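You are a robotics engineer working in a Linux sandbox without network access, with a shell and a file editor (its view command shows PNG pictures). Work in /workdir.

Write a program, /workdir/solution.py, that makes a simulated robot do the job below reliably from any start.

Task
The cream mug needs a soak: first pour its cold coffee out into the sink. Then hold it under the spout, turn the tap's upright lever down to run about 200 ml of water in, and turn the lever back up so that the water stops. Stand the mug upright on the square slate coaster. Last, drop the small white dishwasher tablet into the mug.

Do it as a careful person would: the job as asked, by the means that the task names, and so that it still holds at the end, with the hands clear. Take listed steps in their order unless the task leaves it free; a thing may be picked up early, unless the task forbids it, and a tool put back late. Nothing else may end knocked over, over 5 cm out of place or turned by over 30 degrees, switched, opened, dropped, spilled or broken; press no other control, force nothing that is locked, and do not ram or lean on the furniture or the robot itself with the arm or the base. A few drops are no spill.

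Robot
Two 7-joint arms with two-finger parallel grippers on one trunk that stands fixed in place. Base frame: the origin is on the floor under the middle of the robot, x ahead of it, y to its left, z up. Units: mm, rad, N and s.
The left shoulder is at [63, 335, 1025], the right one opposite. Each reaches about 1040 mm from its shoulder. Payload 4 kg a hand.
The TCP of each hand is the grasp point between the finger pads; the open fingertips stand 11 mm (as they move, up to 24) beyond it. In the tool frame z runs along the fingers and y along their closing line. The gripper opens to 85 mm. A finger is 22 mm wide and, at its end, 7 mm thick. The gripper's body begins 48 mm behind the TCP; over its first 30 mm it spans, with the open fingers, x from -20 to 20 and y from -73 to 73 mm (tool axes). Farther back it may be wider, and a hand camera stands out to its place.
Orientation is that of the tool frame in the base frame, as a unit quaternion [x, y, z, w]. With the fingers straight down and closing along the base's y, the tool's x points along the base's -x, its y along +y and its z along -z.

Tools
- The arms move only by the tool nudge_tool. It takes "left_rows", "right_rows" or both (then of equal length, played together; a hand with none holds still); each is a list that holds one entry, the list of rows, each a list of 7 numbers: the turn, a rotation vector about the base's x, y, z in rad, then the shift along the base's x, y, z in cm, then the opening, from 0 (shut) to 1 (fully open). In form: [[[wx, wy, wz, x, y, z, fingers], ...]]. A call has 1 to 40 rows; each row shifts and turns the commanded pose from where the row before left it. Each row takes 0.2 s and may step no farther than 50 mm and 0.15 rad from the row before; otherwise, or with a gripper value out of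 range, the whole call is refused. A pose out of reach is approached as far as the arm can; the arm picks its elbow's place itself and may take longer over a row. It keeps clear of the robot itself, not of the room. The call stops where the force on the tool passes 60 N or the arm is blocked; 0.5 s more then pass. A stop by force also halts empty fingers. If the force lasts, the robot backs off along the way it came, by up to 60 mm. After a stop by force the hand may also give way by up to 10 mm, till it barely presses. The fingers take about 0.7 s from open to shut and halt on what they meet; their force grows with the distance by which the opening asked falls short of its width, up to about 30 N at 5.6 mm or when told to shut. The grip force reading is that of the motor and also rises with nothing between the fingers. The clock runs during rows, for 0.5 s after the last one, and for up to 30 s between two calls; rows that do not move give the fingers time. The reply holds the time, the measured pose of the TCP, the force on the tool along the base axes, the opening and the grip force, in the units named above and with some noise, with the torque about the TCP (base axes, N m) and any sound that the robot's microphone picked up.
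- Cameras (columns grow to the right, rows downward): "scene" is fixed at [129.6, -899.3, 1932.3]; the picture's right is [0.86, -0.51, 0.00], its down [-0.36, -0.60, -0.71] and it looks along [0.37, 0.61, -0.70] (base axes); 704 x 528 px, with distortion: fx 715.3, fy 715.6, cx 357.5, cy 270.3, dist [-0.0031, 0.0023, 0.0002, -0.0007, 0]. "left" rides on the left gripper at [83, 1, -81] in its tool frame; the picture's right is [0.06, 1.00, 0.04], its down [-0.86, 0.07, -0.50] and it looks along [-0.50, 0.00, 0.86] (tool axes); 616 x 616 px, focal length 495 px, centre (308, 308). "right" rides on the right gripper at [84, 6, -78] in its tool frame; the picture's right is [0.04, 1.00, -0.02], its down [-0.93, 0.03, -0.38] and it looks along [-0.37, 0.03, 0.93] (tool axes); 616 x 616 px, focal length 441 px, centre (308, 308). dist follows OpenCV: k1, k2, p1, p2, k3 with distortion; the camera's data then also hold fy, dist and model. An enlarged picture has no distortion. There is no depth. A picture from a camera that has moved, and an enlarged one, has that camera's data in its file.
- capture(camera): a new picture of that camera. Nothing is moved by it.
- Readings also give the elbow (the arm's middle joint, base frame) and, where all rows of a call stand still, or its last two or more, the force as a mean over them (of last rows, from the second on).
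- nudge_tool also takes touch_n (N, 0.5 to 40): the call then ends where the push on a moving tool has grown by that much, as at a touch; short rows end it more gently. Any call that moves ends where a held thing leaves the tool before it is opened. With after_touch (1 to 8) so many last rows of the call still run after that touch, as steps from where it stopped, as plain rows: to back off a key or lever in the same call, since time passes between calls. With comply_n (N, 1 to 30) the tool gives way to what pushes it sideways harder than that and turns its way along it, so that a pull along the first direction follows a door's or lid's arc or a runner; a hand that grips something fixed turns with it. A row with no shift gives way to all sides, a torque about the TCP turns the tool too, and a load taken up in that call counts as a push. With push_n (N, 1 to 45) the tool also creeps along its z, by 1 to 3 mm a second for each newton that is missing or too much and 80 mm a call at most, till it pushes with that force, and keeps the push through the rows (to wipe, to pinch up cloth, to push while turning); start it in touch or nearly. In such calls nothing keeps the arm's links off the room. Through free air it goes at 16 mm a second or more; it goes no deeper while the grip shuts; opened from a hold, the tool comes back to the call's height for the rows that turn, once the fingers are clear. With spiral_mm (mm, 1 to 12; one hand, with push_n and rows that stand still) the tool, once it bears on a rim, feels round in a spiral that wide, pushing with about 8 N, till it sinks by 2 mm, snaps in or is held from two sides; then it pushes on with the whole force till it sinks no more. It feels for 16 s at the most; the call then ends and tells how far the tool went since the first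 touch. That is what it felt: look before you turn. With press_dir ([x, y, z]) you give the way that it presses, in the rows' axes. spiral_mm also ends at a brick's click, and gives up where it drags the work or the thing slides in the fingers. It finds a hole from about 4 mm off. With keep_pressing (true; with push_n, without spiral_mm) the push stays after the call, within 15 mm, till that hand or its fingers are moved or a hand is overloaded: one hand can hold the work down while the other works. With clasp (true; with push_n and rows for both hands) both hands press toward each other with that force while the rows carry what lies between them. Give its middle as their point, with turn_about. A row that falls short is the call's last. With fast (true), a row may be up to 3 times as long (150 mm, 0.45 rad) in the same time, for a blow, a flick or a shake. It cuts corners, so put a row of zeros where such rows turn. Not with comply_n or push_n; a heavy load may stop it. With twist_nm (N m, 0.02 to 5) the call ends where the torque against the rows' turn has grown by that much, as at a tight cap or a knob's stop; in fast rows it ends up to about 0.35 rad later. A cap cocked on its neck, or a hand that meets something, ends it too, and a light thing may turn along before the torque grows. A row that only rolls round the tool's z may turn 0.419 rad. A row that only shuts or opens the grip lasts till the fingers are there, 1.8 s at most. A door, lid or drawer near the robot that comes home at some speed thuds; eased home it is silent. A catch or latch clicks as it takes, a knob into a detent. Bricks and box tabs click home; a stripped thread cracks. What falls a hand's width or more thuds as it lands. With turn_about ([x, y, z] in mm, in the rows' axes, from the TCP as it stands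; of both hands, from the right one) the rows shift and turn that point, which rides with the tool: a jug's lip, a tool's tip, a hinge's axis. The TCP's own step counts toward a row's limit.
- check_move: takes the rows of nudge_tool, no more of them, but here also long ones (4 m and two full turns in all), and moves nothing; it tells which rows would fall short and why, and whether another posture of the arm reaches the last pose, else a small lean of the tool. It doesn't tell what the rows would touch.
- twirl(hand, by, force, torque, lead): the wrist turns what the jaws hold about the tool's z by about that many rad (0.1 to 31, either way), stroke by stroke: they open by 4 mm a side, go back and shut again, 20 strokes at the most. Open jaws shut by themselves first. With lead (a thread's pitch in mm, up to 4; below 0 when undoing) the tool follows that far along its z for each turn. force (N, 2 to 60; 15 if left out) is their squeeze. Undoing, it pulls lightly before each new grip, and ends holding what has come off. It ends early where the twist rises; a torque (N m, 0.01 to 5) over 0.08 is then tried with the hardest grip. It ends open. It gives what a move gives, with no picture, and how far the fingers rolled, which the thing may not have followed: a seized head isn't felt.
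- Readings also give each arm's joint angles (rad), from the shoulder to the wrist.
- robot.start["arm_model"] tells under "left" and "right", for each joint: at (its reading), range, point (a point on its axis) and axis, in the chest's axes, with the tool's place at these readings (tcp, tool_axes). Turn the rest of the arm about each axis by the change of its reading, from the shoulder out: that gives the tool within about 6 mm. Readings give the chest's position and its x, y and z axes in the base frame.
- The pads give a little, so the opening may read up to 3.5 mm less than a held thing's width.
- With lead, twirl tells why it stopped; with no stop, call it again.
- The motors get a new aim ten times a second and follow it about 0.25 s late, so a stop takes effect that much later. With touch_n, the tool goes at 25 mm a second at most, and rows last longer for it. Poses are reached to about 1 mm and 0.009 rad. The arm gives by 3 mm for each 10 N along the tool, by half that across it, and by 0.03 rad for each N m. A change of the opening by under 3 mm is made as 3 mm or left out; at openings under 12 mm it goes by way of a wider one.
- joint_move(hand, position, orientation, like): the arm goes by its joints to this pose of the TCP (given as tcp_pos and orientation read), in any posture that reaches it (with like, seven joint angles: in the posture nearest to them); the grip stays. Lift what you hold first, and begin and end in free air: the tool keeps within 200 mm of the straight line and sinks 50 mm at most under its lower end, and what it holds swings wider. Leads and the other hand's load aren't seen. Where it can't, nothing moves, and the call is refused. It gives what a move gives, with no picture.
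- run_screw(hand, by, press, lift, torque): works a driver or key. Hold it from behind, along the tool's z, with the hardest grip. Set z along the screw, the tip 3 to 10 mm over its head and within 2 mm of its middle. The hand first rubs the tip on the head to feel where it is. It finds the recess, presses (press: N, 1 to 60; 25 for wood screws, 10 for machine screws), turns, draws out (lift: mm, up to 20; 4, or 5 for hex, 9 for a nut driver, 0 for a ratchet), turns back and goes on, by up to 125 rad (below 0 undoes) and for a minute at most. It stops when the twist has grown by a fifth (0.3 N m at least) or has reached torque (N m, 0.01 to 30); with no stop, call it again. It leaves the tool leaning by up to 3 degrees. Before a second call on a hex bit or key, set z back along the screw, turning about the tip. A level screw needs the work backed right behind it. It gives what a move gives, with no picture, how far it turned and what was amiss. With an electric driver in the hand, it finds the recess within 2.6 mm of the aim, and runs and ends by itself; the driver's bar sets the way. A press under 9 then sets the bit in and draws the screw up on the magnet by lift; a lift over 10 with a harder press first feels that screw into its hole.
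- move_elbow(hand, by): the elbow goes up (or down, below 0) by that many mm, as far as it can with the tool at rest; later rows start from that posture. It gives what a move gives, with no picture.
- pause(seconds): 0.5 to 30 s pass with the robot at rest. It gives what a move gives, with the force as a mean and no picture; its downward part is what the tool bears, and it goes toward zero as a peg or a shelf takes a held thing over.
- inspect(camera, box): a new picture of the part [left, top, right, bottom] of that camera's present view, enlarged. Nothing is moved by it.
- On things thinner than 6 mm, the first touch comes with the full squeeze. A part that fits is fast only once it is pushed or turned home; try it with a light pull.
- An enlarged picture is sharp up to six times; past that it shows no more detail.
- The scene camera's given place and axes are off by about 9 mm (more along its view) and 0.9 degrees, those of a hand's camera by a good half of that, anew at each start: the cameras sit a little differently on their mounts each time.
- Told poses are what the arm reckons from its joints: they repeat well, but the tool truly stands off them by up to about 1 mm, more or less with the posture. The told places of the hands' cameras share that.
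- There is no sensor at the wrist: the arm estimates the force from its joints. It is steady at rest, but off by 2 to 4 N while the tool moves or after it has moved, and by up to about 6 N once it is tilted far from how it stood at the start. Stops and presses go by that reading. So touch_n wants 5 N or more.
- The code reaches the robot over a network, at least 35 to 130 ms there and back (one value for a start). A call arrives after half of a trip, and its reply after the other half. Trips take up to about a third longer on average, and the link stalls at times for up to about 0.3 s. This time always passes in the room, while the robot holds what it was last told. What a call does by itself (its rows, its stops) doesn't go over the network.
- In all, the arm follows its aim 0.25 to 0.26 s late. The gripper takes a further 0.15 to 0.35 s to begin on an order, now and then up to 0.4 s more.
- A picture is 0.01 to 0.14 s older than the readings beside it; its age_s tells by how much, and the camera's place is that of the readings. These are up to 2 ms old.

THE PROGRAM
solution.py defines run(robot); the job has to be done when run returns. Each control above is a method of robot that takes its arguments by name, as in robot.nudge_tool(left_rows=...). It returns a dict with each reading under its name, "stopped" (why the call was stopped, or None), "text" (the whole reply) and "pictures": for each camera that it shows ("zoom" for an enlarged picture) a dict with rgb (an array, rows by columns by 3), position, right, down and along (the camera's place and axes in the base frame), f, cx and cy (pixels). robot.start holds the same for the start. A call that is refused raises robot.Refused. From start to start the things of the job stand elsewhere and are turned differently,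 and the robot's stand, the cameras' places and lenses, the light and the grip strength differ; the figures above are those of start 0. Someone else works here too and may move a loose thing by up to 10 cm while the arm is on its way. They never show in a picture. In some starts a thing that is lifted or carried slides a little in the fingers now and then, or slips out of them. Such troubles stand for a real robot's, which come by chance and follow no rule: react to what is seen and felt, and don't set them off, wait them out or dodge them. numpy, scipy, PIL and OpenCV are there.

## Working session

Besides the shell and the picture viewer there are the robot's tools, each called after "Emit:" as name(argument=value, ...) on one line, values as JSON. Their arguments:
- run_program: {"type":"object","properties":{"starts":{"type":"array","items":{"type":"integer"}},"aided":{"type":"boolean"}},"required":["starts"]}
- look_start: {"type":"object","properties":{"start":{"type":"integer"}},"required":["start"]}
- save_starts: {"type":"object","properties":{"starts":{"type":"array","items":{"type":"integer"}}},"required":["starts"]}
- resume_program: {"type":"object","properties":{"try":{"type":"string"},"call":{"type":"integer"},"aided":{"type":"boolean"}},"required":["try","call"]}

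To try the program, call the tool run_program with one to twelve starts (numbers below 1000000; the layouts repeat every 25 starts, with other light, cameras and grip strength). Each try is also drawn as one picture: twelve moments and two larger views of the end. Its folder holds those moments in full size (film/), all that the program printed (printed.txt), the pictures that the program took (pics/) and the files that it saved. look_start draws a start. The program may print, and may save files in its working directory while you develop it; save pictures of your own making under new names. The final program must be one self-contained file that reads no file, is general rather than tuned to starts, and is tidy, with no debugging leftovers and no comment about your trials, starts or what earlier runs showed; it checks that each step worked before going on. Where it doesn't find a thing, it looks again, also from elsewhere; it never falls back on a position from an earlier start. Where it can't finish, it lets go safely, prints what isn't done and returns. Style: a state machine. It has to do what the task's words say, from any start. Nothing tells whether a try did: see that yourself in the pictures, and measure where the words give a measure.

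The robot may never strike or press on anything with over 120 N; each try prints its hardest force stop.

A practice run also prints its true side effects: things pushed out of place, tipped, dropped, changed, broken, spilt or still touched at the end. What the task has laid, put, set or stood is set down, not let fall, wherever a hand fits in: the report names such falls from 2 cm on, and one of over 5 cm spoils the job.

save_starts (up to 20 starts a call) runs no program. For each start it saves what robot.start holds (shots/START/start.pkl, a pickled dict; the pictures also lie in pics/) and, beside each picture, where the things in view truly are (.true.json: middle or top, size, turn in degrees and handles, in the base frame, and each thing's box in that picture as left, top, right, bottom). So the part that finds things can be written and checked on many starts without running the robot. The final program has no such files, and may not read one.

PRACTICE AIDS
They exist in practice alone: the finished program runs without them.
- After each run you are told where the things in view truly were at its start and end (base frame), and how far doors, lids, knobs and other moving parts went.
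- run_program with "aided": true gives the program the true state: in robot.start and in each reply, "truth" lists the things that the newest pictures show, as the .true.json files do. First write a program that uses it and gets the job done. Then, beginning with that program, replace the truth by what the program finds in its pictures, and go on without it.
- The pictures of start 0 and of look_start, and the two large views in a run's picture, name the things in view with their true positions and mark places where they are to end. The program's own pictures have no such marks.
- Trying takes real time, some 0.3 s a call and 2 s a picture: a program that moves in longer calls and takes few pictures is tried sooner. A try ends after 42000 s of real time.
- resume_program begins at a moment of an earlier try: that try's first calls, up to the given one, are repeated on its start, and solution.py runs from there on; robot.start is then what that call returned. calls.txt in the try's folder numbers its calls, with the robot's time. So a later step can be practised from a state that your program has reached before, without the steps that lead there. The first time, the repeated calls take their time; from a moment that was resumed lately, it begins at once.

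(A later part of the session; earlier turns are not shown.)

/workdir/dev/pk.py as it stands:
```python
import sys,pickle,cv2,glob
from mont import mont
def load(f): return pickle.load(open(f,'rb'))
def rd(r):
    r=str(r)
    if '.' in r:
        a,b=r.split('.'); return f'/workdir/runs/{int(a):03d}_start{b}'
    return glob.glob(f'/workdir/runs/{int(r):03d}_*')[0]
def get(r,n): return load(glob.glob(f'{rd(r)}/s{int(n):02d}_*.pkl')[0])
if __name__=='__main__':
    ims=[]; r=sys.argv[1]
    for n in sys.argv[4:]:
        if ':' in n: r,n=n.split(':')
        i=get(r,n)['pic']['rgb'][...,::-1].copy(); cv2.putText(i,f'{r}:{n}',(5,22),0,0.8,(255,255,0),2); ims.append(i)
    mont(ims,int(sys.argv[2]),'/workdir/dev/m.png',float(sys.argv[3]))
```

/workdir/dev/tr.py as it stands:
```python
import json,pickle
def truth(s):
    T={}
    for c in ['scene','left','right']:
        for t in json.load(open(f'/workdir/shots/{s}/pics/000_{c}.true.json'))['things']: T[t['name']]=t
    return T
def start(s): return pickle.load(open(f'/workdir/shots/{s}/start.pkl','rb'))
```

```bash
cd /workdir/dev && cat p2_arm.py p3_stub.py p6_stub.py p7_debug.py
```

```text
# ------------------------------------------------------------------------------------ the arms

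def hand_balls(opening):
    """Balls (x, y, z, radius) in the tool frame that cover the hand, but for its fingertips."""
    half = opening / 2
    paired = [(0, half + 7, -12, 12), (0, half + 20, -36, 15), (0, 57, -66, 16), (0, 50, -86, 16),
              (0, 26, -78, 23), (62, 32, -150, 22)]
    single = [(0, 0, -70, 24), (0, 0, -120, 39), (0, 0, -155, 40), (0, 0, -190, 40), (0, 0, -228, 40),
              (0, 0, -266, 46), (-39, 0, -97, 18), (-39, 0, -111, 18), (83, 0, -97, 23), (55, 0, -112, 13),
              (62, 0, -150, 22)]
    return np.array(paired + [(x, -y, z, r) for x, y, z, r in paired] + single, float)


def placed(pose, balls):
    """Balls of the tool frame, taken to the base frame for any array of poses."""
    centres = from_tool(pose, balls[:, :3])
    return np.concatenate([centres, np.broadcast_to(balls[:, 3:], centres.shape[:-1] + (1,))], -1)


@dataclass
class Load:
    balls: np.ndarray   # in the tool frame
    mass: float         # kg, at the most


NO_LOAD = Load(np.zeros((0, 4)), 0.0)


class Link:
    """The connection to the robot; keeps the newest readings."""

    def __init__(self, robot):
        self.robot = robot
        self.readings = dict(robot.start)

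    def call(self, control, **arguments):
        try:
            reply = getattr(self.robot, control)(**arguments)
        except self.robot.Refused as refusal:
            raise Setback(f"{control} was refused: {refusal}") from refusal
        self.readings.update(reply)
        return reply

    @property
    def clock(self):
        return self.readings["time_s"]


class Arm:
    """One arm: its kinematics, the planning of its paths, and their execution."""
    UPPER, FORE, HAND = 420.8, 314.4, 309.5
    BORNE = (4.97, 2.99, 1.03)      # kg that weigh on the end of each of these links
    STRENGTH = 3340.0               # kg mm that the shoulder holds up without sagging
    BRISK, SMOOTH, SLOW = (42.0, 0.13), (24.0, 0.08), (10.0, 0.05)      # most shift and turn in a row

    def __init__(self, link, name):
        self.link, self.name = link, name
        self.side = 1 if name == "left" else -1
        model = link.readings["arm_model"][name]
        chest, axes = np.array(link.readings["chest position"]), np.array(link.readings["chest axes"])
        self.model_angles = np.array(model["at"])
        self.low, self.high = np.array(model["range"]).T
        self.joint_points = chest + np.array(model["point"]) @ axes
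        self.joint_axes = unit(np.array(model["axis"]) @ axes)
        self.model_tcp = chest + np.array(model["tcp"]) @ axes
        self.model_tool = (np.array(model["tool_axes"]) @ axes).T
        self.shoulder = np.append(self.joint_points[0, :2], self.joint_points[1, 2])
        self.attitude = np.array([azimuth_of(self.axes[:, 0] + self.axes[:, 2]), np.arcsin(-self.axes[2, 2]), 0.0])
        self.grip = 1.0
        self.load = NO_LOAD

    def reading(self, what):
        return np.array(self.link.readings[f"{self.name}_{what}"], float)

    @property
    def tcp(self):
        return self.reading("tcp_pos")

    @property
    def axes(self):
        return np.clip(Rotation.from_quat(self.reading("orientation")).as_matrix(), -1, 1)

    @property
    def pose(self):
        return np.append(self.tcp, self.attitude)

    @property
    def opening(self):
        return float(self.reading("opening"))

    def bearing(self, position):
        return azimuth_of(position[..., :3] - self.shoulder)

    # Kinematics

    def forward(self, angles):
        """TCP, tool axes, and each joint's point and axis."""
        turn, shift, points, axes = np.eye(3), np.zeros(3), [], []
        for point, axis, change in zip(self.joint_points, self.joint_axes, angles - self.model_angles):
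            points.append(turn @ point + shift)
            axes.append(turn @ axis)
            turn = turn @ rotation(axis * change)
            shift = points[-1] - turn @ point
        return turn @ self.model_tcp + shift, turn @ self.model_tool, np.array(points), np.array(axes)

    def inverse(self, angles, pose, rounds=12):
        """The least change of the joints that gives the pose, as the arm's controller makes it.

        Returns the angles, the elbow's place and the remaining error.
        """
        wanted = tool_axes(pose)
        for _ in range(rounds):
            tcp, tool, points, axes = self.forward(angles)
            error = np.append(pose[:3] - tcp, 300 * turn_between(tool, wanted))
            if norm(error) < 0.3:
                break
            jacobian = np.vstack([np.cross(axes, tcp - points).T, 300 * axes.T])
            step = jacobian.T @ np.linalg.solve(jacobian @ jacobian.T + 40 * np.eye(6), error)
            angles = np.clip(angles + step * min(1, 0.3 / np.abs(step).max()), self.low + 0.03, self.high - 0.03)
        return angles, points[3], norm(error)

    def high_elbow(self, poses):
        """The highest place of the elbow, and the wrist's place, for any array of poses."""
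        wrist = poses[..., :3] - self.HAND * tool_axes(poses)[..., 2]
        span = norm(wrist - self.shoulder)[..., None]
        along = (wrist - self.shoulder) / span
        out = np.clip((self.UPPER ** 2 - self.FORE ** 2 + span ** 2) / (2 * span), -self.UPPER, self.UPPER)
        rise = np.sqrt(self.UPPER ** 2 - out ** 2) * unit(UP - along * along[..., 2:])
        return self.shoulder + out * along + rise, wrist

    def moment(self, poses, elbows, mass):
        """What the shoulder joint has to hold up, in kg mm."""
        wrist = poses[..., :3] - self.HAND * tool_axes(poses)[..., 2]
        links = (elbows - self.shoulder, wrist - elbows, poses[..., :3] - wrist)
        arms = sum((borne + mass) * link[..., :2] for borne, link in zip(self.BORNE, links))
        return (arms * unit(links[0][..., :2])).sum(-1)

    def overload(self, poses, mass):
        return self.moment(poses, self.high_elbow(poses)[0], mass) - self.STRENGTH

    def drawn_in(self, pose, mass):
        """The pose, brought as far toward the shoulder as that needs to hold the mass with the elbow high."""
        poses = moved(np.tile(pose, (16, 1)), -8 * np.arange(16)[:, None] * heading(self.bearing(pose)))
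        return poses[np.argmin(np.maximum(self.overload(poses, mass), 0))]

    def easy_posture(self, pose):
        """Joint angles for the pose with the elbow high and the wrist unwound."""
        elbow, wrist = self.high_elbow(pose)
        bearing = self.bearing(wrist)
        leans = [np.arctan2(v @ heading(bearing), v[2])
                 for v in (elbow - self.shoulder, wrist - elbow, pose[:3] - wrist)]
        swing = bearing * np.sign(self.joint_axes[0, 2])
        seed = np.array([swing, leans[0], 0, leans[1] - leans[0], 0, wrap(leans[2] - leans[1]), 0])
        return self.inverse(seed, pose, 40)[0]

    def straight_wrist_pose(self, bearing, pitch, lean):
        """A pose with the hand in line with the forearm: there the wrist unwinds without tilting the hand."""
        pose = make_pose(self.shoulder + self.UPPER * (np.sin(lean) * heading(bearing) + np.cos(lean) * UP), bearing, pitch)
        return moved(pose, back=-self.FORE - self.HAND)

    def balls(self, poses, elbows, opening, load):
        """Balls that cover the arm, its hand and its load."""
        wrist = poses[..., :3] - self.HAND * tool_axes(poses)[..., 2]
        limbs = [(wrist + share * (elbows - wrist), radius)
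                 for share, radius in ((0, 58), (0.2, 48), (0.4, 44), (0.6, 46), (0.8, 52), (1, 66))]
        limbs += [(elbows + share * (self.shoulder - elbows), 56) for share in (0.2, 0.4, 0.6, 0.8)]
        limbs = np.stack([np.concatenate([c, np.full(c.shape[:-1] + (1,), r)], -1) for c, r in limbs], -2)
        return np.concatenate([placed(poses, np.vstack([hand_balls(opening), load.balls])), limbs], -2)

    def present_balls(self):
        return self.balls(self.pose, self.reading("elbow"), self.opening, self.load)

    def planned_balls(self, poses, opening=FULL_OPENING, load=NO_LOAD):
        return self.balls(poses, self.high_elbow(poses)[0], opening, load)

    def strain(self, poses, obstacles, opening=FULL_OPENING, load=NO_LOAD, braced=False):
        """A cost for each pose: 0 if easy, more near the arm's limits or obstacles, inf beyond them."""
        elbow, wrist = self.high_elbow(poses)
        offset = wrist - self.shoulder
        slack = self.UPPER + self.FORE - norm(offset)
        near = np.minimum(norm(offset) - 270, norm(offset[..., :2]) - 130)
        bend = np.arccos(np.clip((unit(wrist - elbow) * unit(poses[..., :3] - wrist)).sum(-1), -1, 1))
        twist = np.abs(wrap(poses[..., 3] - self.bearing(wrist)))
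        able = ((slack > 1.5) & (near > 0) & (bend < 110 * DEG) & (twist < 150 * DEG)
                & (np.abs(self.bearing(wrist)) < 125 * DEG) & (norm(wrist[..., :2]) > 220))
        overload = self.moment(poses, elbow, load.mass) - self.STRENGTH
        able &= overload < (260 if braced else 10)
        gap = np.full(slack.shape, -1.0)
        gap[able] = obstacles.gap(self.balls(poses[able], elbow[able], opening, load))
        cost = (0.5 * np.exp(-np.maximum(slack, 0) / 15) + 0.4 * np.exp(-np.maximum(near, 0) / 50)
                + np.exp(-np.maximum(gap, 0) / 12) + 0.4 * (bend / (110 * DEG)) ** 4 + 0.06 * twist ** 2
                + np.maximum(overload, 0) / 40)
        return np.where(gap > 3, cost, np.inf)

    # Paths: a path is a list of legs, a leg an array with the pose after each row

    def between(self, start, end, swing, shares):
        """Poses part way along the straight line, or with swing along a curve that circles the shoulder."""
        ends = np.array([start, end])
        ends[:, 3] = self.bearing(ends) + wrap(ends[:, 3] - self.bearing(ends))
        poses = ends[0] + shares[:, None] * (ends[1] - ends[0])
        if swing:
            radius = np.interp(shares, (0, 1), norm(ends[:, :2] - self.shoulder[:2]))
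            bearing = np.interp(shares, (0, 1), self.bearing(ends))
            poses[:, :2] = (self.shoulder + radius[:, None] * heading(bearing))[:, :2]
        return poses

    def leg(self, start, end, pace, swing=False):
        """The rows of one move, eased in and out."""
        probe = self.between(start, end, swing, np.linspace(0, 1, 11))
        axes = tool_axes(probe)
        rows = 10 * max(norm(np.diff(probe[:, :3], axis=0)).max() / pace[0],
                        norm(turn_between(axes[:-1], axes[1:])).max() / pace[1])
        count = int(np.ceil(rows)) + (2 if rows > 0.7 else 1)
        speed = np.minimum(np.minimum(np.arange(1, count + 1), np.arange(count, 0, -1)), 3)
        return self.between(start, end, swing, np.cumsum(speed) / speed.sum())

    def straight(self, poses, pace, start=None):
        poses = [self.pose if start is None else start, *poses]
        return [self.leg(a, b, pace) for a, b in zip(poses, poses[1:])]

    def rehearse(self, poses, reserve=0.0):
        """The elbow's place and the largest joint step for each of the poses, or None if the arm can't follow.

        The reserve is the angle that the rolling joints are to keep from their stops.
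        """
        angles, course = self.reading("joint angles"), []
        most = np.maximum(np.abs(angles) + 0.08, self.high[0] - reserve)
        for pose in poses:
            after, elbow, error = self.inverse(angles, pose)
            step, angles = np.abs(after - angles).max(), after
            if error > 2.5 or step > 0.7 or np.any(np.abs(angles) > most):
                return None
            course.append([*elbow, step])
        return np.array(course)

    def gaps(self, poses, obstacles, elbows):
        return obstacles.gap(self.balls(poses, elbows, max(self.opening, self.grip * FULL_OPENING), self.load))

    def is_clear(self, poses, obstacles, elbows=None, open_end=False):
        """For any array of paths: whether they keep off all things, as far as their ends allow."""
        high, wrist = self.high_elbow(poses)
        gap = self.gaps(poses, obstacles, high if elbows is None else elbows)
        way = np.cumsum(norm(np.diff(poses[..., :3], axis=-2, prepend=poses[..., :1, :3])), -1)
        wanted = np.minimum(28, gap[..., :1] + way / 10)
        if not open_end:
            wanted = np.minimum(wanted, gap[..., -1:] + (way[..., -1:] - way) / 10)
        overload = self.overload(poses, self.load.mass)
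        return np.all((gap + 3 > wanted) & (norm(wrist - self.shoulder) < self.UPPER + self.FORE + 2)
                      & (overload < 25 + np.maximum(overload[..., :1] - way, 0)), -1)

    def exits(self, pose, obstacles):
        """A spread of places in free air from which a straight line leads to the pose."""
        turn, rise, length = combinations(np.arange(0, 360, 40) * DEG, np.arange(5, 86, 20) * DEG, (70, 150, 250, 360))
        shifts = length[:, None] * (heading(pose[3] + np.pi + turn) * np.cos(rise)[:, None] + UP * np.sin(rise)[:, None])
        lines = pose + np.linspace(0, 1, 8)[:, None] ** 1.5 * np.pad(shifts, ((0, 0), (0, 3)))[:, None]
        ends = lines[self.is_clear(lines, obstacles, open_end=True), -1]
        ends = ends[np.isfinite(self.strain(ends, obstacles, load=self.load))]
        return np.vstack([pose, np.random.default_rng(0).permutation(ends)[:18]])

    def detours(self, goal, obstacles, pace, thorough):
        """Paths to try: straight, then up and over, or if thorough by way of any exits from both ends."""
        start = self.pose
        vias = []
        if thorough:
            pairs = sorted(itertools.product(self.exits(start, obstacles), self.exits(goal, obstacles)),
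                           key=lambda pair: norm(np.diff([start, *pair, goal], axis=0)[:, :3]).sum())
            vias = [(*pair, swing) for pair in pairs for swing in (False, True)]
            middles = np.array([self.between(*via, np.linspace(0, 1, 9)) for via in vias])
            vias = [via for via, clear in zip(vias, self.is_clear(middles, obstacles)) if clear]
            vias = vias[:10] + vias[10::len(vias) // 30 + 1]
        else:
            yield self.straight([goal], pace)
            for lift, tuck in ((0, 0), (0, 50), (50, 30), (0, 130), (110, 80), (60, 220), (190, 150), (190, 320)):
                height = max(start[2], goal[2]) + lift
                ends = [moved(p, UP * (height - p[2]) - tuck * heading(self.bearing(p))
                              * np.clip(norm(p[:2] - self.shoulder[:2]) / 400 - 1.1, 0, 1)) for p in (start, goal)]
                vias += [(*ends, False), (*ends, True)]
        for out, back, swing in vias:
            yield [self.leg(a, b, pace, round_about)
                   for a, b, round_about in ((start, out, False), (out, back, swing), (back, goal, False))
                   if norm(a - b) > 1e-3]

    def route(self, goal, obstacles, then=(), pace=BRISK, thorough=False, reserve=0.05):
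        """A clear path to the goal, from which the arm can go straight on through `then`; or None."""
        for path in self.detours(goal, obstacles, pace, thorough):
            poses = np.vstack([self.pose, *path])
            if not self.is_clear(poses, obstacles):
                continue
            onward = np.vstack([goal, *self.straight(then, self.BRISK, goal)])
            course = self.rehearse(np.vstack([poses, onward]), reserve)
            if course is None or not self.is_clear(poses, obstacles, course[:len(poses), :3]):
                continue
            limbs = self.balls(onward, course[len(poses):, :3], FULL_OPENING, self.load)[:, -10:]
            if obstacles.gap(limbs).min() > 3:
                return self.slowed(path, poses, course[:len(poses)], obstacles)
        return None

    def slowed(self, path, poses, course, obstacles):
        """The path with more rows where it passes near things or a joint turns fast: the arm strays less then."""
        steps = np.diff(poses, axis=0)
        steps[:, 3] = wrap(steps[:, 3])
        room = ndimage.minimum_filter1d(self.gaps(poses, obstacles, course[:, :3]), 3)[1:]
        spin = ndimage.maximum_filter1d(course[:, 3], 3)[1:]
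        parts = np.ceil(np.maximum(norm(steps[:, :3]) / np.maximum(0.4 * room, 15), spin / 0.16)).clip(1).astype(int)
        rows = [pose + np.outer(np.arange(1, n + 1) / n, step) for pose, step, n in zip(poses, steps, parts)]
        ends = np.cumsum([len(leg) for leg in path])
        return [np.vstack(rows[end - len(leg):end]) for leg, end in zip(path, ends)]

    # Execution

    def send(self, rows, **options):
        rows = [[*map(float, row), float(self.grip)] for row in rows]
        return self.link.call("nudge_tool", **{f"{self.name}_rows": [rows]}, **options)

    def follow(self, path, aim=None, **options):
        """Runs a path, from the measured pose or else from the given last aim. Returns why it stopped early."""
        calls = []
        for leg in path:
            for part in np.array_split(leg, -(-len(leg) // 36)):
                if calls and len(calls[-1]) + len(part) <= 36:
                    calls[-1] = np.vstack([calls[-1], part])
                else:
                    calls.append(part)
        for poses in calls:
            position, axes = (self.tcp, self.axes) if aim is None else (aim[:3], tool_axes(aim))
            axes = np.concatenate([axes[None], tool_axes(poses)])
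            shifts = np.diff(np.vstack([position, poses[:, :3]]), axis=0)
            rows = np.hstack([turn_between(axes[:-1], axes[1:]), shifts / 10])
            parts = int(max(norm(rows[0, :3]) / 0.145, norm(rows[0, 3:]) / 4.8)) + 1
            stopped = self.send([rows[0] / parts] * parts + list(rows[1:]), **options)["stopped"]
            off = norm(poses[:, :3] - self.tcp) + 200 * norm(turn_between(axes[1:], self.axes))
            self.attitude = poses[np.argmin(off) if stopped else -1, 3:].copy()
            if stopped:
                return stopped
            if aim is None and off[-1] > 20:
                return "the hand fell short of its aim"
            aim = None if aim is None else poses[-1]
        return None

    def run(self, path):
        stopped = self.follow(path)
        if stopped:
            raise Setback(f"the {self.name} arm stopped: {stopped}")

    def go(self, *poses, pace=SMOOTH):
        self.run(self.straight(poses, pace))

    def feel(self, pose, force):
        """Moves slowly toward the pose; returns why it ended early, as at a touch."""
        return self.follow(self.straight([pose], (4.0, 0.03)), touch_n=force)

    def set_opening(self, width):
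        self.grip = float(np.clip(width / FULL_OPENING, 0, 1))
        self.send(np.zeros((1, 6)))
        return self.opening

    def raise_elbow(self, tolerance=50):
        sag = self.high_elbow(self.pose)[0][2] - self.reading("elbow")[2]
        if sag > tolerance:
            self.link.call("move_elbow", hand=self.name, by=float(sag))
        return sag > tolerance

    def brace(self, lowest):
        """Swings the elbow out sideways, which takes load off the shoulder at a long reach."""
        by = max(self.shoulder[2] + 10, lowest) - self.reading("elbow")[2]
        self.link.call("move_elbow", hand=self.name, by=float(by))

    def unwind(self, pose, most_tilt=np.pi):
        """Goes by the joints to a pose in free air, in its easy posture, unless that would tilt the hand too far."""
        angles, posture = self.reading("joint angles"), self.easy_posture(pose)
        level = min(self.forward(between)[1][2] @ self.axes[2] for between in np.linspace(angles, posture, 12))
        if level < np.cos(most_tilt) or (np.abs(posture - angles).max() < 0.6 and norm(pose[:3] - self.tcp) < 10):
            return
        reply = self.link.call("joint_move", hand=self.name, position=pose[:3].tolist(), like=posture.tolist(),
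                               orientation=Rotation.from_matrix(tool_axes(pose)).as_quat().tolist())
        if reply["stopped"]:
            raise Setback(f"the {self.name} arm stopped: {reply['stopped']}")
        self.attitude = pose[3:].copy()


import pickle, inspect as _inspect
TRUE={}
@dataclass
class Mount:
    position: np.ndarray
    axes: np.ndarray
class Eyes:
    def __init__(s,link,arms):
        s.link=link; s.arms=arms; s.mounts={}; s.n=0; TRUE.clear()
        for h,a in arms.items():
            c=link.readings['pictures'][h]
            s.mounts[h]=Mount((c['position']-a.tcp)@a.axes,a.axes.T@np.c_[c['right'],c['down'],c['along']])
        for t in link.readings['truth']: TRUE[t['name']]=t
        if not getattr(link.robot.__class__,'MOCK',0): pickle.dump(dict(link.readings),open('start.pkl','wb'))
    def snap(s,name):
        d=s.link.call('capture',camera=name)
        for t in d['truth']: TRUE[t['name']]=t
        if not getattr(s.link.robot.__class__,'MOCK',0):
            tag=[f.function for f in _inspect.stack()[1:6]]
            tag='-'.join(tag[:tag.index('run')][::-1]) if 'run' in tag else 'x'
            s.n+=1
            pickle.dump({'name':name,'pic':d['pictures'][name],'state':{k:v for k,v in s.link.readings.items() if k not in('pictures','arm_model','text')},'truth':dict(TRUE)},open(f's{s.n:02d}_{name}_{tag}.pkl','wb'))
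        return name
    def calibrate(s,hand,picture):
        s.arms[hand].set_opening(25); s.snap(hand); s.arms[hand].set_opening(85)
    def measure_kitchen(s,pictures,k): return k
def true_kitchen():
    k=TRUE['sink bowl']; return Kitchen(np.array([*k['centre'][:2],k['foot_top_z'][1]]),(k['yaw']+90)*DEG,(k['size'][0]+k['size'][1])/727)
def likely_clutter(k): return [(k.point((110,-680,260)),130.),(k.point((150,-520,33)),70.),(k.point((-240,-790,15)),80.)]
def find_clutter(p,k): return likely_clutter(k)
def find_mug(p,k,near=None,mug=None):
    m=TRUE['mug']; a=m['yaw']*DEG; c=np.array(m['centre'])-heading(a)*(m['size'][0]-m['size'][1])/2
    return Mug(np.array([c[0],c[1],m['foot_top_z'][0]]),a,k.scale)
def _block(n):
    m=TRUE.get(n); return m and Block(np.array([*m['centre'][:2],m['foot_top_z'][1]]),m['yaw']*DEG,np.array(m['size']))
def find_coaster(p,k,near=None,mug=None): return _block('slate coaster')
def find_tablet(p,k,near=None,mug=None): return _block('dishwasher tablet')
def find_held_rim(p,mug,rim,axis,y):
    print('            held: rim',rim.round(),'true',TRUE['mug']['foot_top_z'],TRUE['mug'].get('tilt')); return None
def holds_coffee(*a): return False
def holds_tablet(*a): return True
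def water_volume(p,mug,rim,axis,guess):
    print(f'            guess {guess:.0f}'); return guess if 'run_water' not in [f.function for f in _inspect.stack()[1:4]] else None
def find_lever(p,k,known=False):
    l=TRUE['tap lever']; print('            lever',l['now'],k.local(np.array(l['handles'][0])).round(1))
    a=l['now']*DEG if l['now']>1 else 0.
    sp=k.point(Kitchen.LEVER_GRIP)-k.point(Kitchen.LEVER_PIVOT)
    return np.array(l['handles'][0])-k.point(Kitchen.LEVER_PIVOT)-rotation(-k.axes[:,1]*a)@sp, a




Job.spot_sink=lambda s: true_kitchen()


np.set_printoptions(precision=1,suppress=True,linewidth=200)
_sw=Lever.swing
def _swing(s,aim):
    _sw(s,aim); print(f'            swing t {s.arm.link.clock} aim {aim/DEG:.1f} angle {s.angle/DEG:.1f} F {(s.arm.reading("wrist_force")-s.idle_force)@s.kitchen.axes} w {s.arm.opening}')
Lever.swing=_swing
_rw=Job.run_water
def _run(s,*a):
    r=_rw(s,*a); print(f'            flow {s.flow:.0f} swept {r:.3f}'); return r
Job.run_water=_run
_tr=Job.travel
def _travel(s,o,aim,alone=True):
    o=list(o); t=time.time(); tag=_tr(s,[(a,g,th,(i,tg)) for i,(a,g,th,tg) in enumerate(o)],aim,alone); a=o[tag[0]][0]
    print(f'            {aim}: {a.name} #{tag[0]}/{len(o)} at {s.kitchen.local(a.tcp).round()} az {wrap(a.pose[3]-s.kitchen.yaw)/DEG:.0f} pitch {a.pose[4]/DEG:.0f} err {norm(a.tcp-o[tag[0]][1][:3]):.1f} q {a.reading("joint angles")}')
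    return tag[1]
Job.travel=_travel
_call=Link.call
_seen=set()
def _c(s,control,**k):
    d=_call(s,control,**k)
    for l in d.get('text','').split('\n'):
        if not l.startswith(('left','right','chest','time','taken')) and l and (l not in _seen or 'so far' not in l): _seen.add(l); print('            !!',s.clock,control,l[:200])
    return d
Link.call=_c
```

```bash
cd /workdir/dev && cat p4_plan.py vl.py t8.py
```

```text
# ------------------------------------------------------------------------------------ planning

STAND_OFF = 70.0        # from a grip back to the pose of the last look
LIFT = 38.0
LEVER_OPENING = 32.0
LEVER_ANGLE = 22 * DEG
LEVER_PUSH = -9 * DEG   # the aim that presses the lever home, since the arm gives


class Contents(Enum):
    """What is in the mug; the value is the most that the mug then weighs, in kg."""
    COFFEE = 0.63
    NOTHING = 0.53
    WATER = 0.73


def rim_offset(azimuth, pitch):
    """From the TCP to the middle of the held mug's rim. Flat grips go deeper; steep ones would meet the rim."""
    depth = np.interp(pitch / DEG, (10, 20, 30), (42, 37, 28))
    return 3 * heading(azimuth) + np.multiply.outer(depth, UP)


def mug_grip(mug, foot, azimuth, pitch):
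    """The pose that holds the mug by its body when its foot is at the given place."""
    return make_pose(foot + mug.rim - mug.foot - rim_offset(azimuth, pitch), azimuth, pitch)


def mug_load(mug, contents, pitch, handle):
    """The held mug; handle is its azimuth from the hand's."""
    grip = mug_grip(mug, np.zeros(3), 0.0, pitch)
    ring = (mug.radius - 8) * heading(np.arange(8) * np.pi / 4)
    centres = np.vstack([ring + 8 * UP, ring + mug.rim - mug.foot - 8 * UP, mug.handle_points(handle)])
    return Load(np.column_stack([(centres - grip[:3]) @ tool_axes(grip), np.full(len(centres), 9.0)]), contents.value)


def lever_pose(kitchen, grip, aim, angle):
    """The grip on the lever carried round its pivot by `aim`, with the pads flat on a rod that leans by `angle`."""
    axis = -kitchen.axes[:, 1]
    spoke = kitchen.point(Kitchen.LEVER_GRIP) - kitchen.point(Kitchen.LEVER_PIVOT)
    rod = rotation(axis * angle)[:, 2] @ tool_axes(grip)
    return moved(grip, rotation(axis * aim) @ spoke - spoke, roll=np.arctan2(rod[..., 1], rod[..., 0]))


def best(costs, count):
    """The indices of the lowest finite costs, in order."""
    order = np.argsort(costs, axis=None, kind="stable")[:count]
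    return [np.unravel_index(i, costs.shape) for i in order if np.isfinite(costs.flat[i])]


def lever_grips(arm, obstacles):
    """Poses that hold the lever, with their costs.

    The lever can be stiffer than the pads' friction, so the hand comes in from the side
    as far as it can: then the pads' faces pull and push.
    """
    kitchen = obstacles.kitchen
    slant, pitch, lead = combinations(np.arange(22, 57, 3) * DEG, np.arange(0, 46, 5) * DEG, (6, 11))
    grips = make_pose(kitchen.point(Kitchen.LEVER_GRIP), kitchen.yaw + slant, pitch)
    grips = moved(grips, back=lead[:, None])
    with_stream = replace(obstacles, posts=obstacles.posts + [(kitchen.point(Kitchen.OUTLET), 12.0)])
    costs = (arm.strain(lever_pose(kitchen, grips, LEVER_PUSH, 0.0), obstacles, LEVER_OPENING)
             + arm.strain(lever_pose(kitchen, grips, LEVER_ANGLE, LEVER_ANGLE), with_stream, 12.0) / 2
             + arm.strain(moved(grips, back=STAND_OFF), obstacles, LEVER_OPENING) / 4
             + (np.maximum(45 * DEG - slant, 0) / (18 * DEG)) ** 2 + 0.4 * pitch + 0.03 * (lead - 6))
    keep = [i for i, in best(costs, 60)]
    return grips[keep], costs[keep]


def tap_setups(holder, turner, mug, pitch, obstacles, grips, grip_costs):
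    """(cost, pose that holds the mug under the spout, the other hand's grip on the lever), best first."""
    kitchen = obstacles.kitchen
    outlet = kitchen.point(Kitchen.OUTLET)
    turn, height, short = combinations(np.arange(-60, 61, 10) * DEG, (0, -25, -45), (0, 8, 15, 21))
    azimuth = holder.bearing(outlet) + turn
    feet = outlet + UP * (kitchen.top + height - outlet[2])[:, None] - short[:, None] * heading(azimuth)
    holds = mug_grip(mug, feet, azimuth, pitch)
    load = mug_load(mug, Contents.WATER, pitch, 0.0)
    hold_costs = holder.strain(holds, obstacles, load=load) + ((short - 4) / 18) ** 2 - height / 400
    keep = [i for i, in best(hold_costs, 40)]
    if not keep or not len(grips):
        return []
    holding = holder.planned_balls(holds[keep], load=load)[:, None]
    gap = np.min([ball_gap(holding, turner.planned_balls(poses, LEVER_OPENING)[None]) for poses in (
        grips, lever_pose(kitchen, grips, LEVER_ANGLE, LEVER_ANGLE), moved(grips, back=STAND_OFF))], 0)
    costs = np.where(gap > 15, hold_costs[keep, None] + grip_costs + 3 * np.exp(-np.maximum(gap, 0) / 20), np.inf)
    return [(costs[i, j], holds[keep[i]], grips[j]) for i, j in best(costs, 200)]


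def pours(arm, mug, pitch, handle, obstacles):
    """(cost, pose with the mug upright over the bowl, pose with it tipped out), best first."""
    kitchen = obstacles.kitchen
    u, v, z, turn = combinations((-90, -50, -10), (-40, 10), (65, 85, 110), np.arange(-45, 46, 15) * DEG)
    places = kitchen.point(np.column_stack([u, v, z]))
    upright = make_pose(places, arm.bearing(places) + turn, pitch)
    load = mug_load(mug, Contents.COFFEE, pitch, handle)
    # Rolling alone can't tip a mug that is held steeply, so the hand flattens as it rolls.
    flat = np.interp(pitch / DEG, (0, 15, 30, 45, 60, 75), (0, 15, 15, 8, -3, -16)) * DEG
    full = np.arccos(max((np.cos(114 * DEG) - np.sin(pitch) * np.sin(flat)) / (np.cos(pitch) * np.cos(flat)), -0.9))
    tipped = [make_pose(places, upright[:, 3], flat, roll) for roll in (full, -full)]
    costs = np.array([np.max([arm.strain(upright + share * (end - upright), obstacles, load=load)
                              for share in (0, 0.35, 0.7, 1)], 0) + z / 200 + np.abs(u + 40) / 400
                      + 0.2 * (end[:, 5] * np.sin(handle) < 0) for end in tipped])
    return [(costs[i, j], upright[j], tipped[i][j]) for i, j in best(costs, 40)]


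class MugPlan:
    """The cheapest chain of grips that takes the mug over the bowl, under the spout and to the coaster.

    A grip is a hand, a pitch and the handle's direction in the hand. Where no one grip serves,
    the mug is stood on a free spot and taken anew. Only where the two hands can't reach spout
    and lever at once does it stand in the bowl to be filled.
    """
    PITCHES = {10 * DEG: 0.25, 20 * DEG: 0.0, 30 * DEG: 0.05, 45 * DEG: 0.15, 60 * DEG: 0.15, 75 * DEG: 0.15,
               90 * DEG: 0.15}
    TURNS = np.arange(36) * 10 * DEG
    HERE, COASTER, BOWL, FIRST_FREE = range(4)
    PICK_COST, BOWL_COST = 1.5, 20.0

    def __init__(self, arms, mug, coaster, obstacles):
        self.arms, self.mug = arms, mug
        self.grips = list(itertools.product(HANDS, self.PITCHES))
        kitchen = obstacles.kitchen
        bowl = kitchen.point((Kitchen.OUTLET[0] + 5, 0, -Kitchen.BOWL_DEPTH))
        self.spots = np.array([mug.foot, coaster.top, bowl, *self.free_spots(mug, coaster, obstacles)])
        handles = self.spots[:, None, None] + mug.handle_points(self.TURNS)
        room = obstacles.gap(np.concatenate([handles, np.full(handles.shape[:-1] + (1,), 7.0)], -1))
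        room = np.minimum(room, np.minimum(np.roll(room, 1, 1), np.roll(room, -1, 1)))
        # Tables run over grip, spot, the handle's azimuth there, and its direction in the hand.
        self.take = {contents: self.grip_costs(obstacles, contents) for contents in (Contents.COFFEE, Contents.WATER)}
        self.take[Contents.NOTHING] = self.take[Contents.COFFEE]
        self.put = {contents: take + np.where(room > 6, 0, np.inf)[None, :, :, None]
                    for contents, take in self.take.items()}

        levers = {hand: lever_grips(arms[hand], obstacles) for hand in HANDS}
        self.levers, self.setups = levers, {}
        pour, fill = np.full((2, len(self.grips), 1), np.inf)
        for g, (hand, pitch) in enumerate(self.grips):
            if pitch < 35 * DEG:
                other = HANDS[1 - HANDS.index(hand)]
                self.setups[g] = tap_setups(arms[hand], arms[other], mug, pitch, obstacles, *levers[other])
                fill[g] = min((way[0] for way in self.setups[g]), default=np.inf)
            if pitch < 65 * DEG:
                pour[g] = min((way[0] for way in pours(arms[hand], mug, pitch, 0.0, obstacles)), default=np.inf)

        self.direct, self.held, self.standing = {}, {}, {}
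        self.solve(Contents.WATER, np.full((len(self.grips), len(self.TURNS)), np.inf), {self.COASTER: 0.0})
        from_bowl = self.standing_costs(Contents.WATER, self.held[Contents.WATER])[self.BOWL]
        self.solve(Contents.NOTHING, fill + self.held[Contents.WATER], {self.BOWL: self.BOWL_COST + from_bowl})
        self.solve(Contents.COFFEE, pour + self.held[Contents.NOTHING], {})

    @staticmethod
    def free_spots(mug, coaster, obstacles):
        u, v = combinations((-245, -185, -125, -65, -5), (-470, -400, -330, -270, 270, 340))
        spots = obstacles.kitchen.point(np.column_stack([u, v, 0 * u]))
        gaps = [norm(spots[:, :2] - top[:2]) - radius for top, radius in obstacles.posts + coaster.posts()]
        return spots[np.min(gaps, 0) > mug.radius + 30]

    def grip_costs(self, obstacles, contents):
        count = len(self.TURNS)
        hand_turn = (np.arange(count)[:, None] - np.arange(count)) % count
        tips = [(0, y, z, 10) for y in (-47, 47) for z in (-8, 4)]
        table = []
        for hand, pitch in self.grips:
            arm = self.arms[hand]
            poses = mug_grip(self.mug, self.spots[:, None], self.TURNS, pitch)
            reach = np.maximum(arm.strain(poses, obstacles, load=replace(NO_LOAD, mass=contents.value), braced=True),
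                               arm.strain(moved(poses, LIFT / 2 * UP, back=STAND_OFF), obstacles))
            grip = mug_grip(self.mug, np.zeros(3), 0.0, pitch)
            hand_way = np.vstack([placed(moved(grip, back=back), np.vstack([hand_balls(FULL_OPENING), tips]))
                                  for back in (0, 20, 40)])
            handles = self.mug.handle_points(self.TURNS)
            gap = ball_gap(np.concatenate([handles, np.full(handles.shape[:-1] + (1,), 7.0)], -1), hand_way)
            in_hand = np.where(gap > 5, 0.6 * np.exp(-np.maximum(gap, 0) / 8), np.inf)
            table.append(reach[:, hand_turn] + in_hand + self.PITCHES[pitch])
        return np.array(table) / 2

    def standing_costs(self, contents, held):
        return (self.take[contents] + held[:, None, None, :]).min((0, 3)) + self.PICK_COST

    def solve(self, contents, direct, ends):
        """Costs to go with these contents, from those of acting at once and of the spots that end the stage."""
        standing = np.full((len(self.spots), len(self.TURNS)), np.inf)
        for spot, cost in ends.items():
            standing[spot] = cost
        for _ in range(4):
            held = np.minimum(direct, (self.put[contents] + standing[None, :, :, None]).min((1, 2)))
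            standing[self.FIRST_FREE:] = self.standing_costs(contents, held)[self.FIRST_FREE:]
        self.direct[contents], self.held[contents], self.standing[contents] = direct, held, standing

    def picks(self, contents):
        """(grip, handle's direction in the hand, hand's azimuth) for taking the mug where it is, best first."""
        handle = int(np.argmin(np.abs(wrap(self.TURNS - self.mug.handle))))
        costs = self.take[contents][:, self.HERE, handle] + self.held[contents]
        return [(g, turn, self.TURNS[handle] - self.TURNS[turn]) for g, turn in best(costs, 12)]

    def can_act(self, contents, grip, turn):
        """Whether to pour or fill with this grip, rather than change it."""
        direct = self.direct[contents][grip, turn]
        return np.isfinite(direct) and direct <= self.held[contents][grip, turn] + 0.5

    def puts(self, contents, grip, turn, leeway):
        """(spot, hand's azimuth) for standing the held mug down: the best way, and those that cost little more."""
        costs = self.put[contents][grip, :, :, turn] + self.standing[contents]
        costs[costs > costs.min() + leeway] = np.inf
        return [(spot, self.TURNS[handle] - self.TURNS[turn]) for spot, handle in best(costs, 25)]

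    def refuges(self, grip, turn):
        """The same for any free spot, whatever is to follow."""
        costs = self.put[Contents.WATER][grip, self.FIRST_FREE:, :, turn]
        return [(spot + self.FIRST_FREE, self.TURNS[handle] - self.TURNS[turn]) for spot, handle in best(costs, 25)]


def tablet_grips(tablet):
    """Poses that pinch the tablet with the fingertips just off the worktop, and the widths that they meet."""
    quarter, pitch = combinations(range(4), np.array([90, 75, 60, 45, 32]) * DEG)
    azimuth = tablet.yaw + quarter * np.pi / 2
    lowest = 23.5 * np.sin(pitch) + 10 * np.cos(pitch)
    ahead = 13 * np.cos(pitch) - 4 * np.sin(2 * pitch)
    places = tablet.top + UP * (lowest + 3.5 - tablet.size[2])[:, None] - ahead[:, None] * heading(azimuth)
    return make_pose(places, azimuth, pitch), np.where(quarter % 2, tablet.size[0], tablet.size[1])


def views(arm, camera, target, distance, pitch, obstacles, azimuth=None):
    """(cost, pose) from which the hand's camera looks at the target about as asked, best first."""
    turn, tilt, stretch = combinations(np.arange(-75, 76, 15) * DEG, np.arange(10, 71, 10) * DEG, (0.85, 1, 1.2, 1.5))
    poses = make_pose(np.zeros((len(turn), 3)), arm.bearing(target) + turn, tilt)
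    sight = camera.position + (distance * stretch)[:, None] * camera.axes[:, 2]
    poses[:, :3] = target - (tool_axes(poses) @ sight[..., None])[..., 0]
    costs = arm.strain(poses, obstacles) + 2 * (tilt - pitch) ** 2 + 4 * np.log(stretch) ** 2
    costs += 0 if azimuth is None else 0.6 * wrap(poses[:, 3] - azimuth) ** 2
    roomy = (obstacles.gap(arm.planned_balls(poses)) > 45) & (poses[:, 2] > obstacles.kitchen.top + 150)
    return [(costs[i], poses[i]) for i, in best(np.where(roomy, costs, np.inf), 10)]


"""offline vision lab"""
import glob,pickle,os,sys
src=''.join(open(f'/workdir/dev/{p}.py').read() for p in ['p1_base','p2_arm','p3_vision','p4_plan'])
open('/tmp/vsrc.py','w').write(src); exec(compile(src,'/tmp/vsrc.py','exec'))
from pk import load,rd,get
from mont import mont
from tr import truth,start
np.set_printoptions(precision=1,suppress=True,linewidth=200)
RUNS=['9.0']+[f'13.{s}' for s in (1,3,4,5,7,8,9,12,13,20)]
def tool(st,h): return np.array(st[h+'_tcp_pos'],float),Rotation.from_quat(st[h+'_orientation']).as_matrix()
def tk(T):
    k=T['sink bowl']; return Kitchen(np.array([*k['centre'][:2],k['foot_top_z'][1]],float),(k['yaw']+90)*DEG,(k['size'][0]+k['size'][1])/727)
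def tmug(T):
    m=T['mug']; a=m['yaw']*DEG; c=np.array(m['centre'])-heading(a)*(m['size'][0]-m['size'][1])/2
    return Mug(np.array([c[0],c[1],m['centre'][2]-m['size'][2]/2]),a,m['size'][2]/95)
def tblock(T,n):
    m=T.get(n); return m and Block(np.array([*m['centre'][:2],m['centre'][2]+m['size'][2]/2]),m['yaw']*DEG,np.array(m['size']))
def files(pat,runs=None):
    return [f for r in (runs or RUNS) for f in sorted(glob.glob(f'{rd(r)}/s[0-9]*{pat}.pkl'))]
def tag(f): return f.split('/')[-2].replace('_start','.').lstrip('0')+':'+f.split('/')[-1][1:3]
def draw(p,outs,label='',box=None,z=1):
    im=p.rgb[...,::-1].copy(); im[p.free==0]=(im[p.free==0]*0.8+[50,0,0]).astype(np.uint8); o=np.zeros(2)
    if box is not None:
        c,h=box; o=np.round(np.array(c)-h); im=cv2.warpAffine(im,np.float32([[1,0,-o[0]],[0,1,-o[1]]]),(2*int(h),2*int(h)))
        if z>20: z=z/im.shape[0]
    im=cv2.resize(im,None,fx=z,fy=z,interpolation=cv2.INTER_CUBIC)
    for out,col in zip(outs,[(0,255,0),(255,0,255),(255,255,0),(0,0,255)]):
        for a,b in (p.project(out)-o+0.5)*z-0.5:
            if np.isfinite([a,b]).all() and np.abs([a,b]).max()<1e4: cv2.line(im,tuple((a*16).astype(int)),tuple((b*16).astype(int)),col,1,cv2.LINE_AA,4)
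    cv2.putText(im,label,(4,16),0,0.55,(255,255,0),1,cv2.LINE_AA); return im
def padcal(r):
    fn=f'/tmp/cal_{r}.pkl'
    if os.path.exists(fn): return load(fn)
    C={}
    def out(v,p): return p.t+(pad_outline(p.w)@rotation(v[3:]).T+v[:3])@p.R.T
    for n in (1,3):
        ps=[]
        for k in (0,1):
            d=get(r,n+k); p=Picture(d['pic']); h=d['name']; p.t,p.R=tool(d['state'],h); p.w=d['state'][h+'_opening']; ps.append(p)
        g=combinations(np.arange(-10,11,1.5),np.arange(-9,10,1.),np.arange(-12,13,1.5)).T
        sc=sum(plainness(p.match(p.t+(pad_outline(p.w)+g[:,None,None])@p.R.T,3)) for p in ps); v=g[np.argmax(sc-0.0003*(g**2).sum(1))]
        for _ in (0,1): v=fit(ps,out,[*v[:3],0,0,0],[5,5,5,.01,.01,.01])
        Q=rotation(v[3:]); C[h]=(((p.position-p.t)@p.R-v[:3])@Q,Q.T@p.R.T@p.axes)
    pickle.dump(C,open(fn,'wb')); return C
def pic(f,cal=None):
    d=load(f); p=Picture(d['pic']); p.d=d; p.T=d.get('truth'); h=p.name=d['name']; p.tag=tag(f)
    if h!='scene':
        t,R=p.t,p.R=tool(d['state'],h); c,A=(cal or padcal)(p.tag.split(':')[0])[h]; p.position=t+R@c; p.axes=R@A; p.w=d['state'][h+'_opening']
        for b in finger_bodies(p.w): p=p.without(t+b@R.T)
    return p
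class Replay:
    class Refused(Exception): pass
    def __init__(s,r):
        s.start=load(rd(r)+'/start.pkl'); s.cur=None; s.link=Link(s); s.arms={h:Arm(s.link,h) for h in HANDS}; s.eyes=Eyes(s.link,s.arms); s.r=r
    def capture(s,camera): return s.start if s.cur is None else {'pictures':{camera:s.cur['pic']}}
    def pic(s,f):
        if isinstance(f,int): f=glob.glob(f'{rd(s.r)}/s{f:02d}_*.pkl')[0]
        d=s.cur=load(f); s.link.readings.update(d['state'])
        for a in s.arms.values():
            R=a.axes; p=make_pose(a.tcp,azimuth_of(R[:,2]+R[:,0]*(R[2,2]<-0.99)),np.arcsin(-R[2,2])); x=R[:,0]@tool_axes(p); p[5]=np.arctan2(x[1],x[0]); a.attitude=p[3:]
        p=s.eyes.snap(d['name']); p.T=d.get('truth'); p.tag=tag(f); p.d=d; p.file=f.split('/')[-1]
        if d['name']!='scene': p.t,p.R=tool(d['state'],d['name']); p.w=d['state'][d['name']+'_opening']
        return p
def surveyed(r):
    R=Replay(r); R.eyes.errors,k=load(f'/tmp/sv_{r}.pkl'); R.k=Kitchen(*k); return R
from vl import *
from multiprocessing import Pool
cv2.setNumThreads(1)
def one(r):
    R=surveyed(r); k=R.k; out={}; s=r
    for f in files('',[r]):
        if not f.endswith(('watch_hold.pkl','_x.pkl')): continue
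        p=R.pic(f); M=tmug(p.T); M.scale=k.scale
        if not 70<p.w<83: continue
        if 'pick_mug' in f: rim,ax=(M.rim-p.t)@p.R,UP@p.R
        t=time.time(); a,b,q=find_held_rim(p,M,p.t+p.R@rim,p.R@ax,p.R[:,1]); rim,ax=(a-p.t)@p.R,b@p.R; tl=np.arccos(b[2])
        out[f]=(a,b); s+=f' |{p.tag[-2:]} {q:.2f} {a[2]+39*np.sin(tl)-p.T["mug"]["foot_top_z"][1]:.0f} {tl/DEG:.0f}/{p.T["mug"]["tilt"]}'
    pickle.dump(out,open(f'/tmp/held_{r}.pkl','wb')); return s[:300]+f' {time.time()-t:.1f}s'
with Pool(2) as P: print('\n'.join(P.map(one,RUNS)))
print(get('13.4',31)['truth']['mug'])
```

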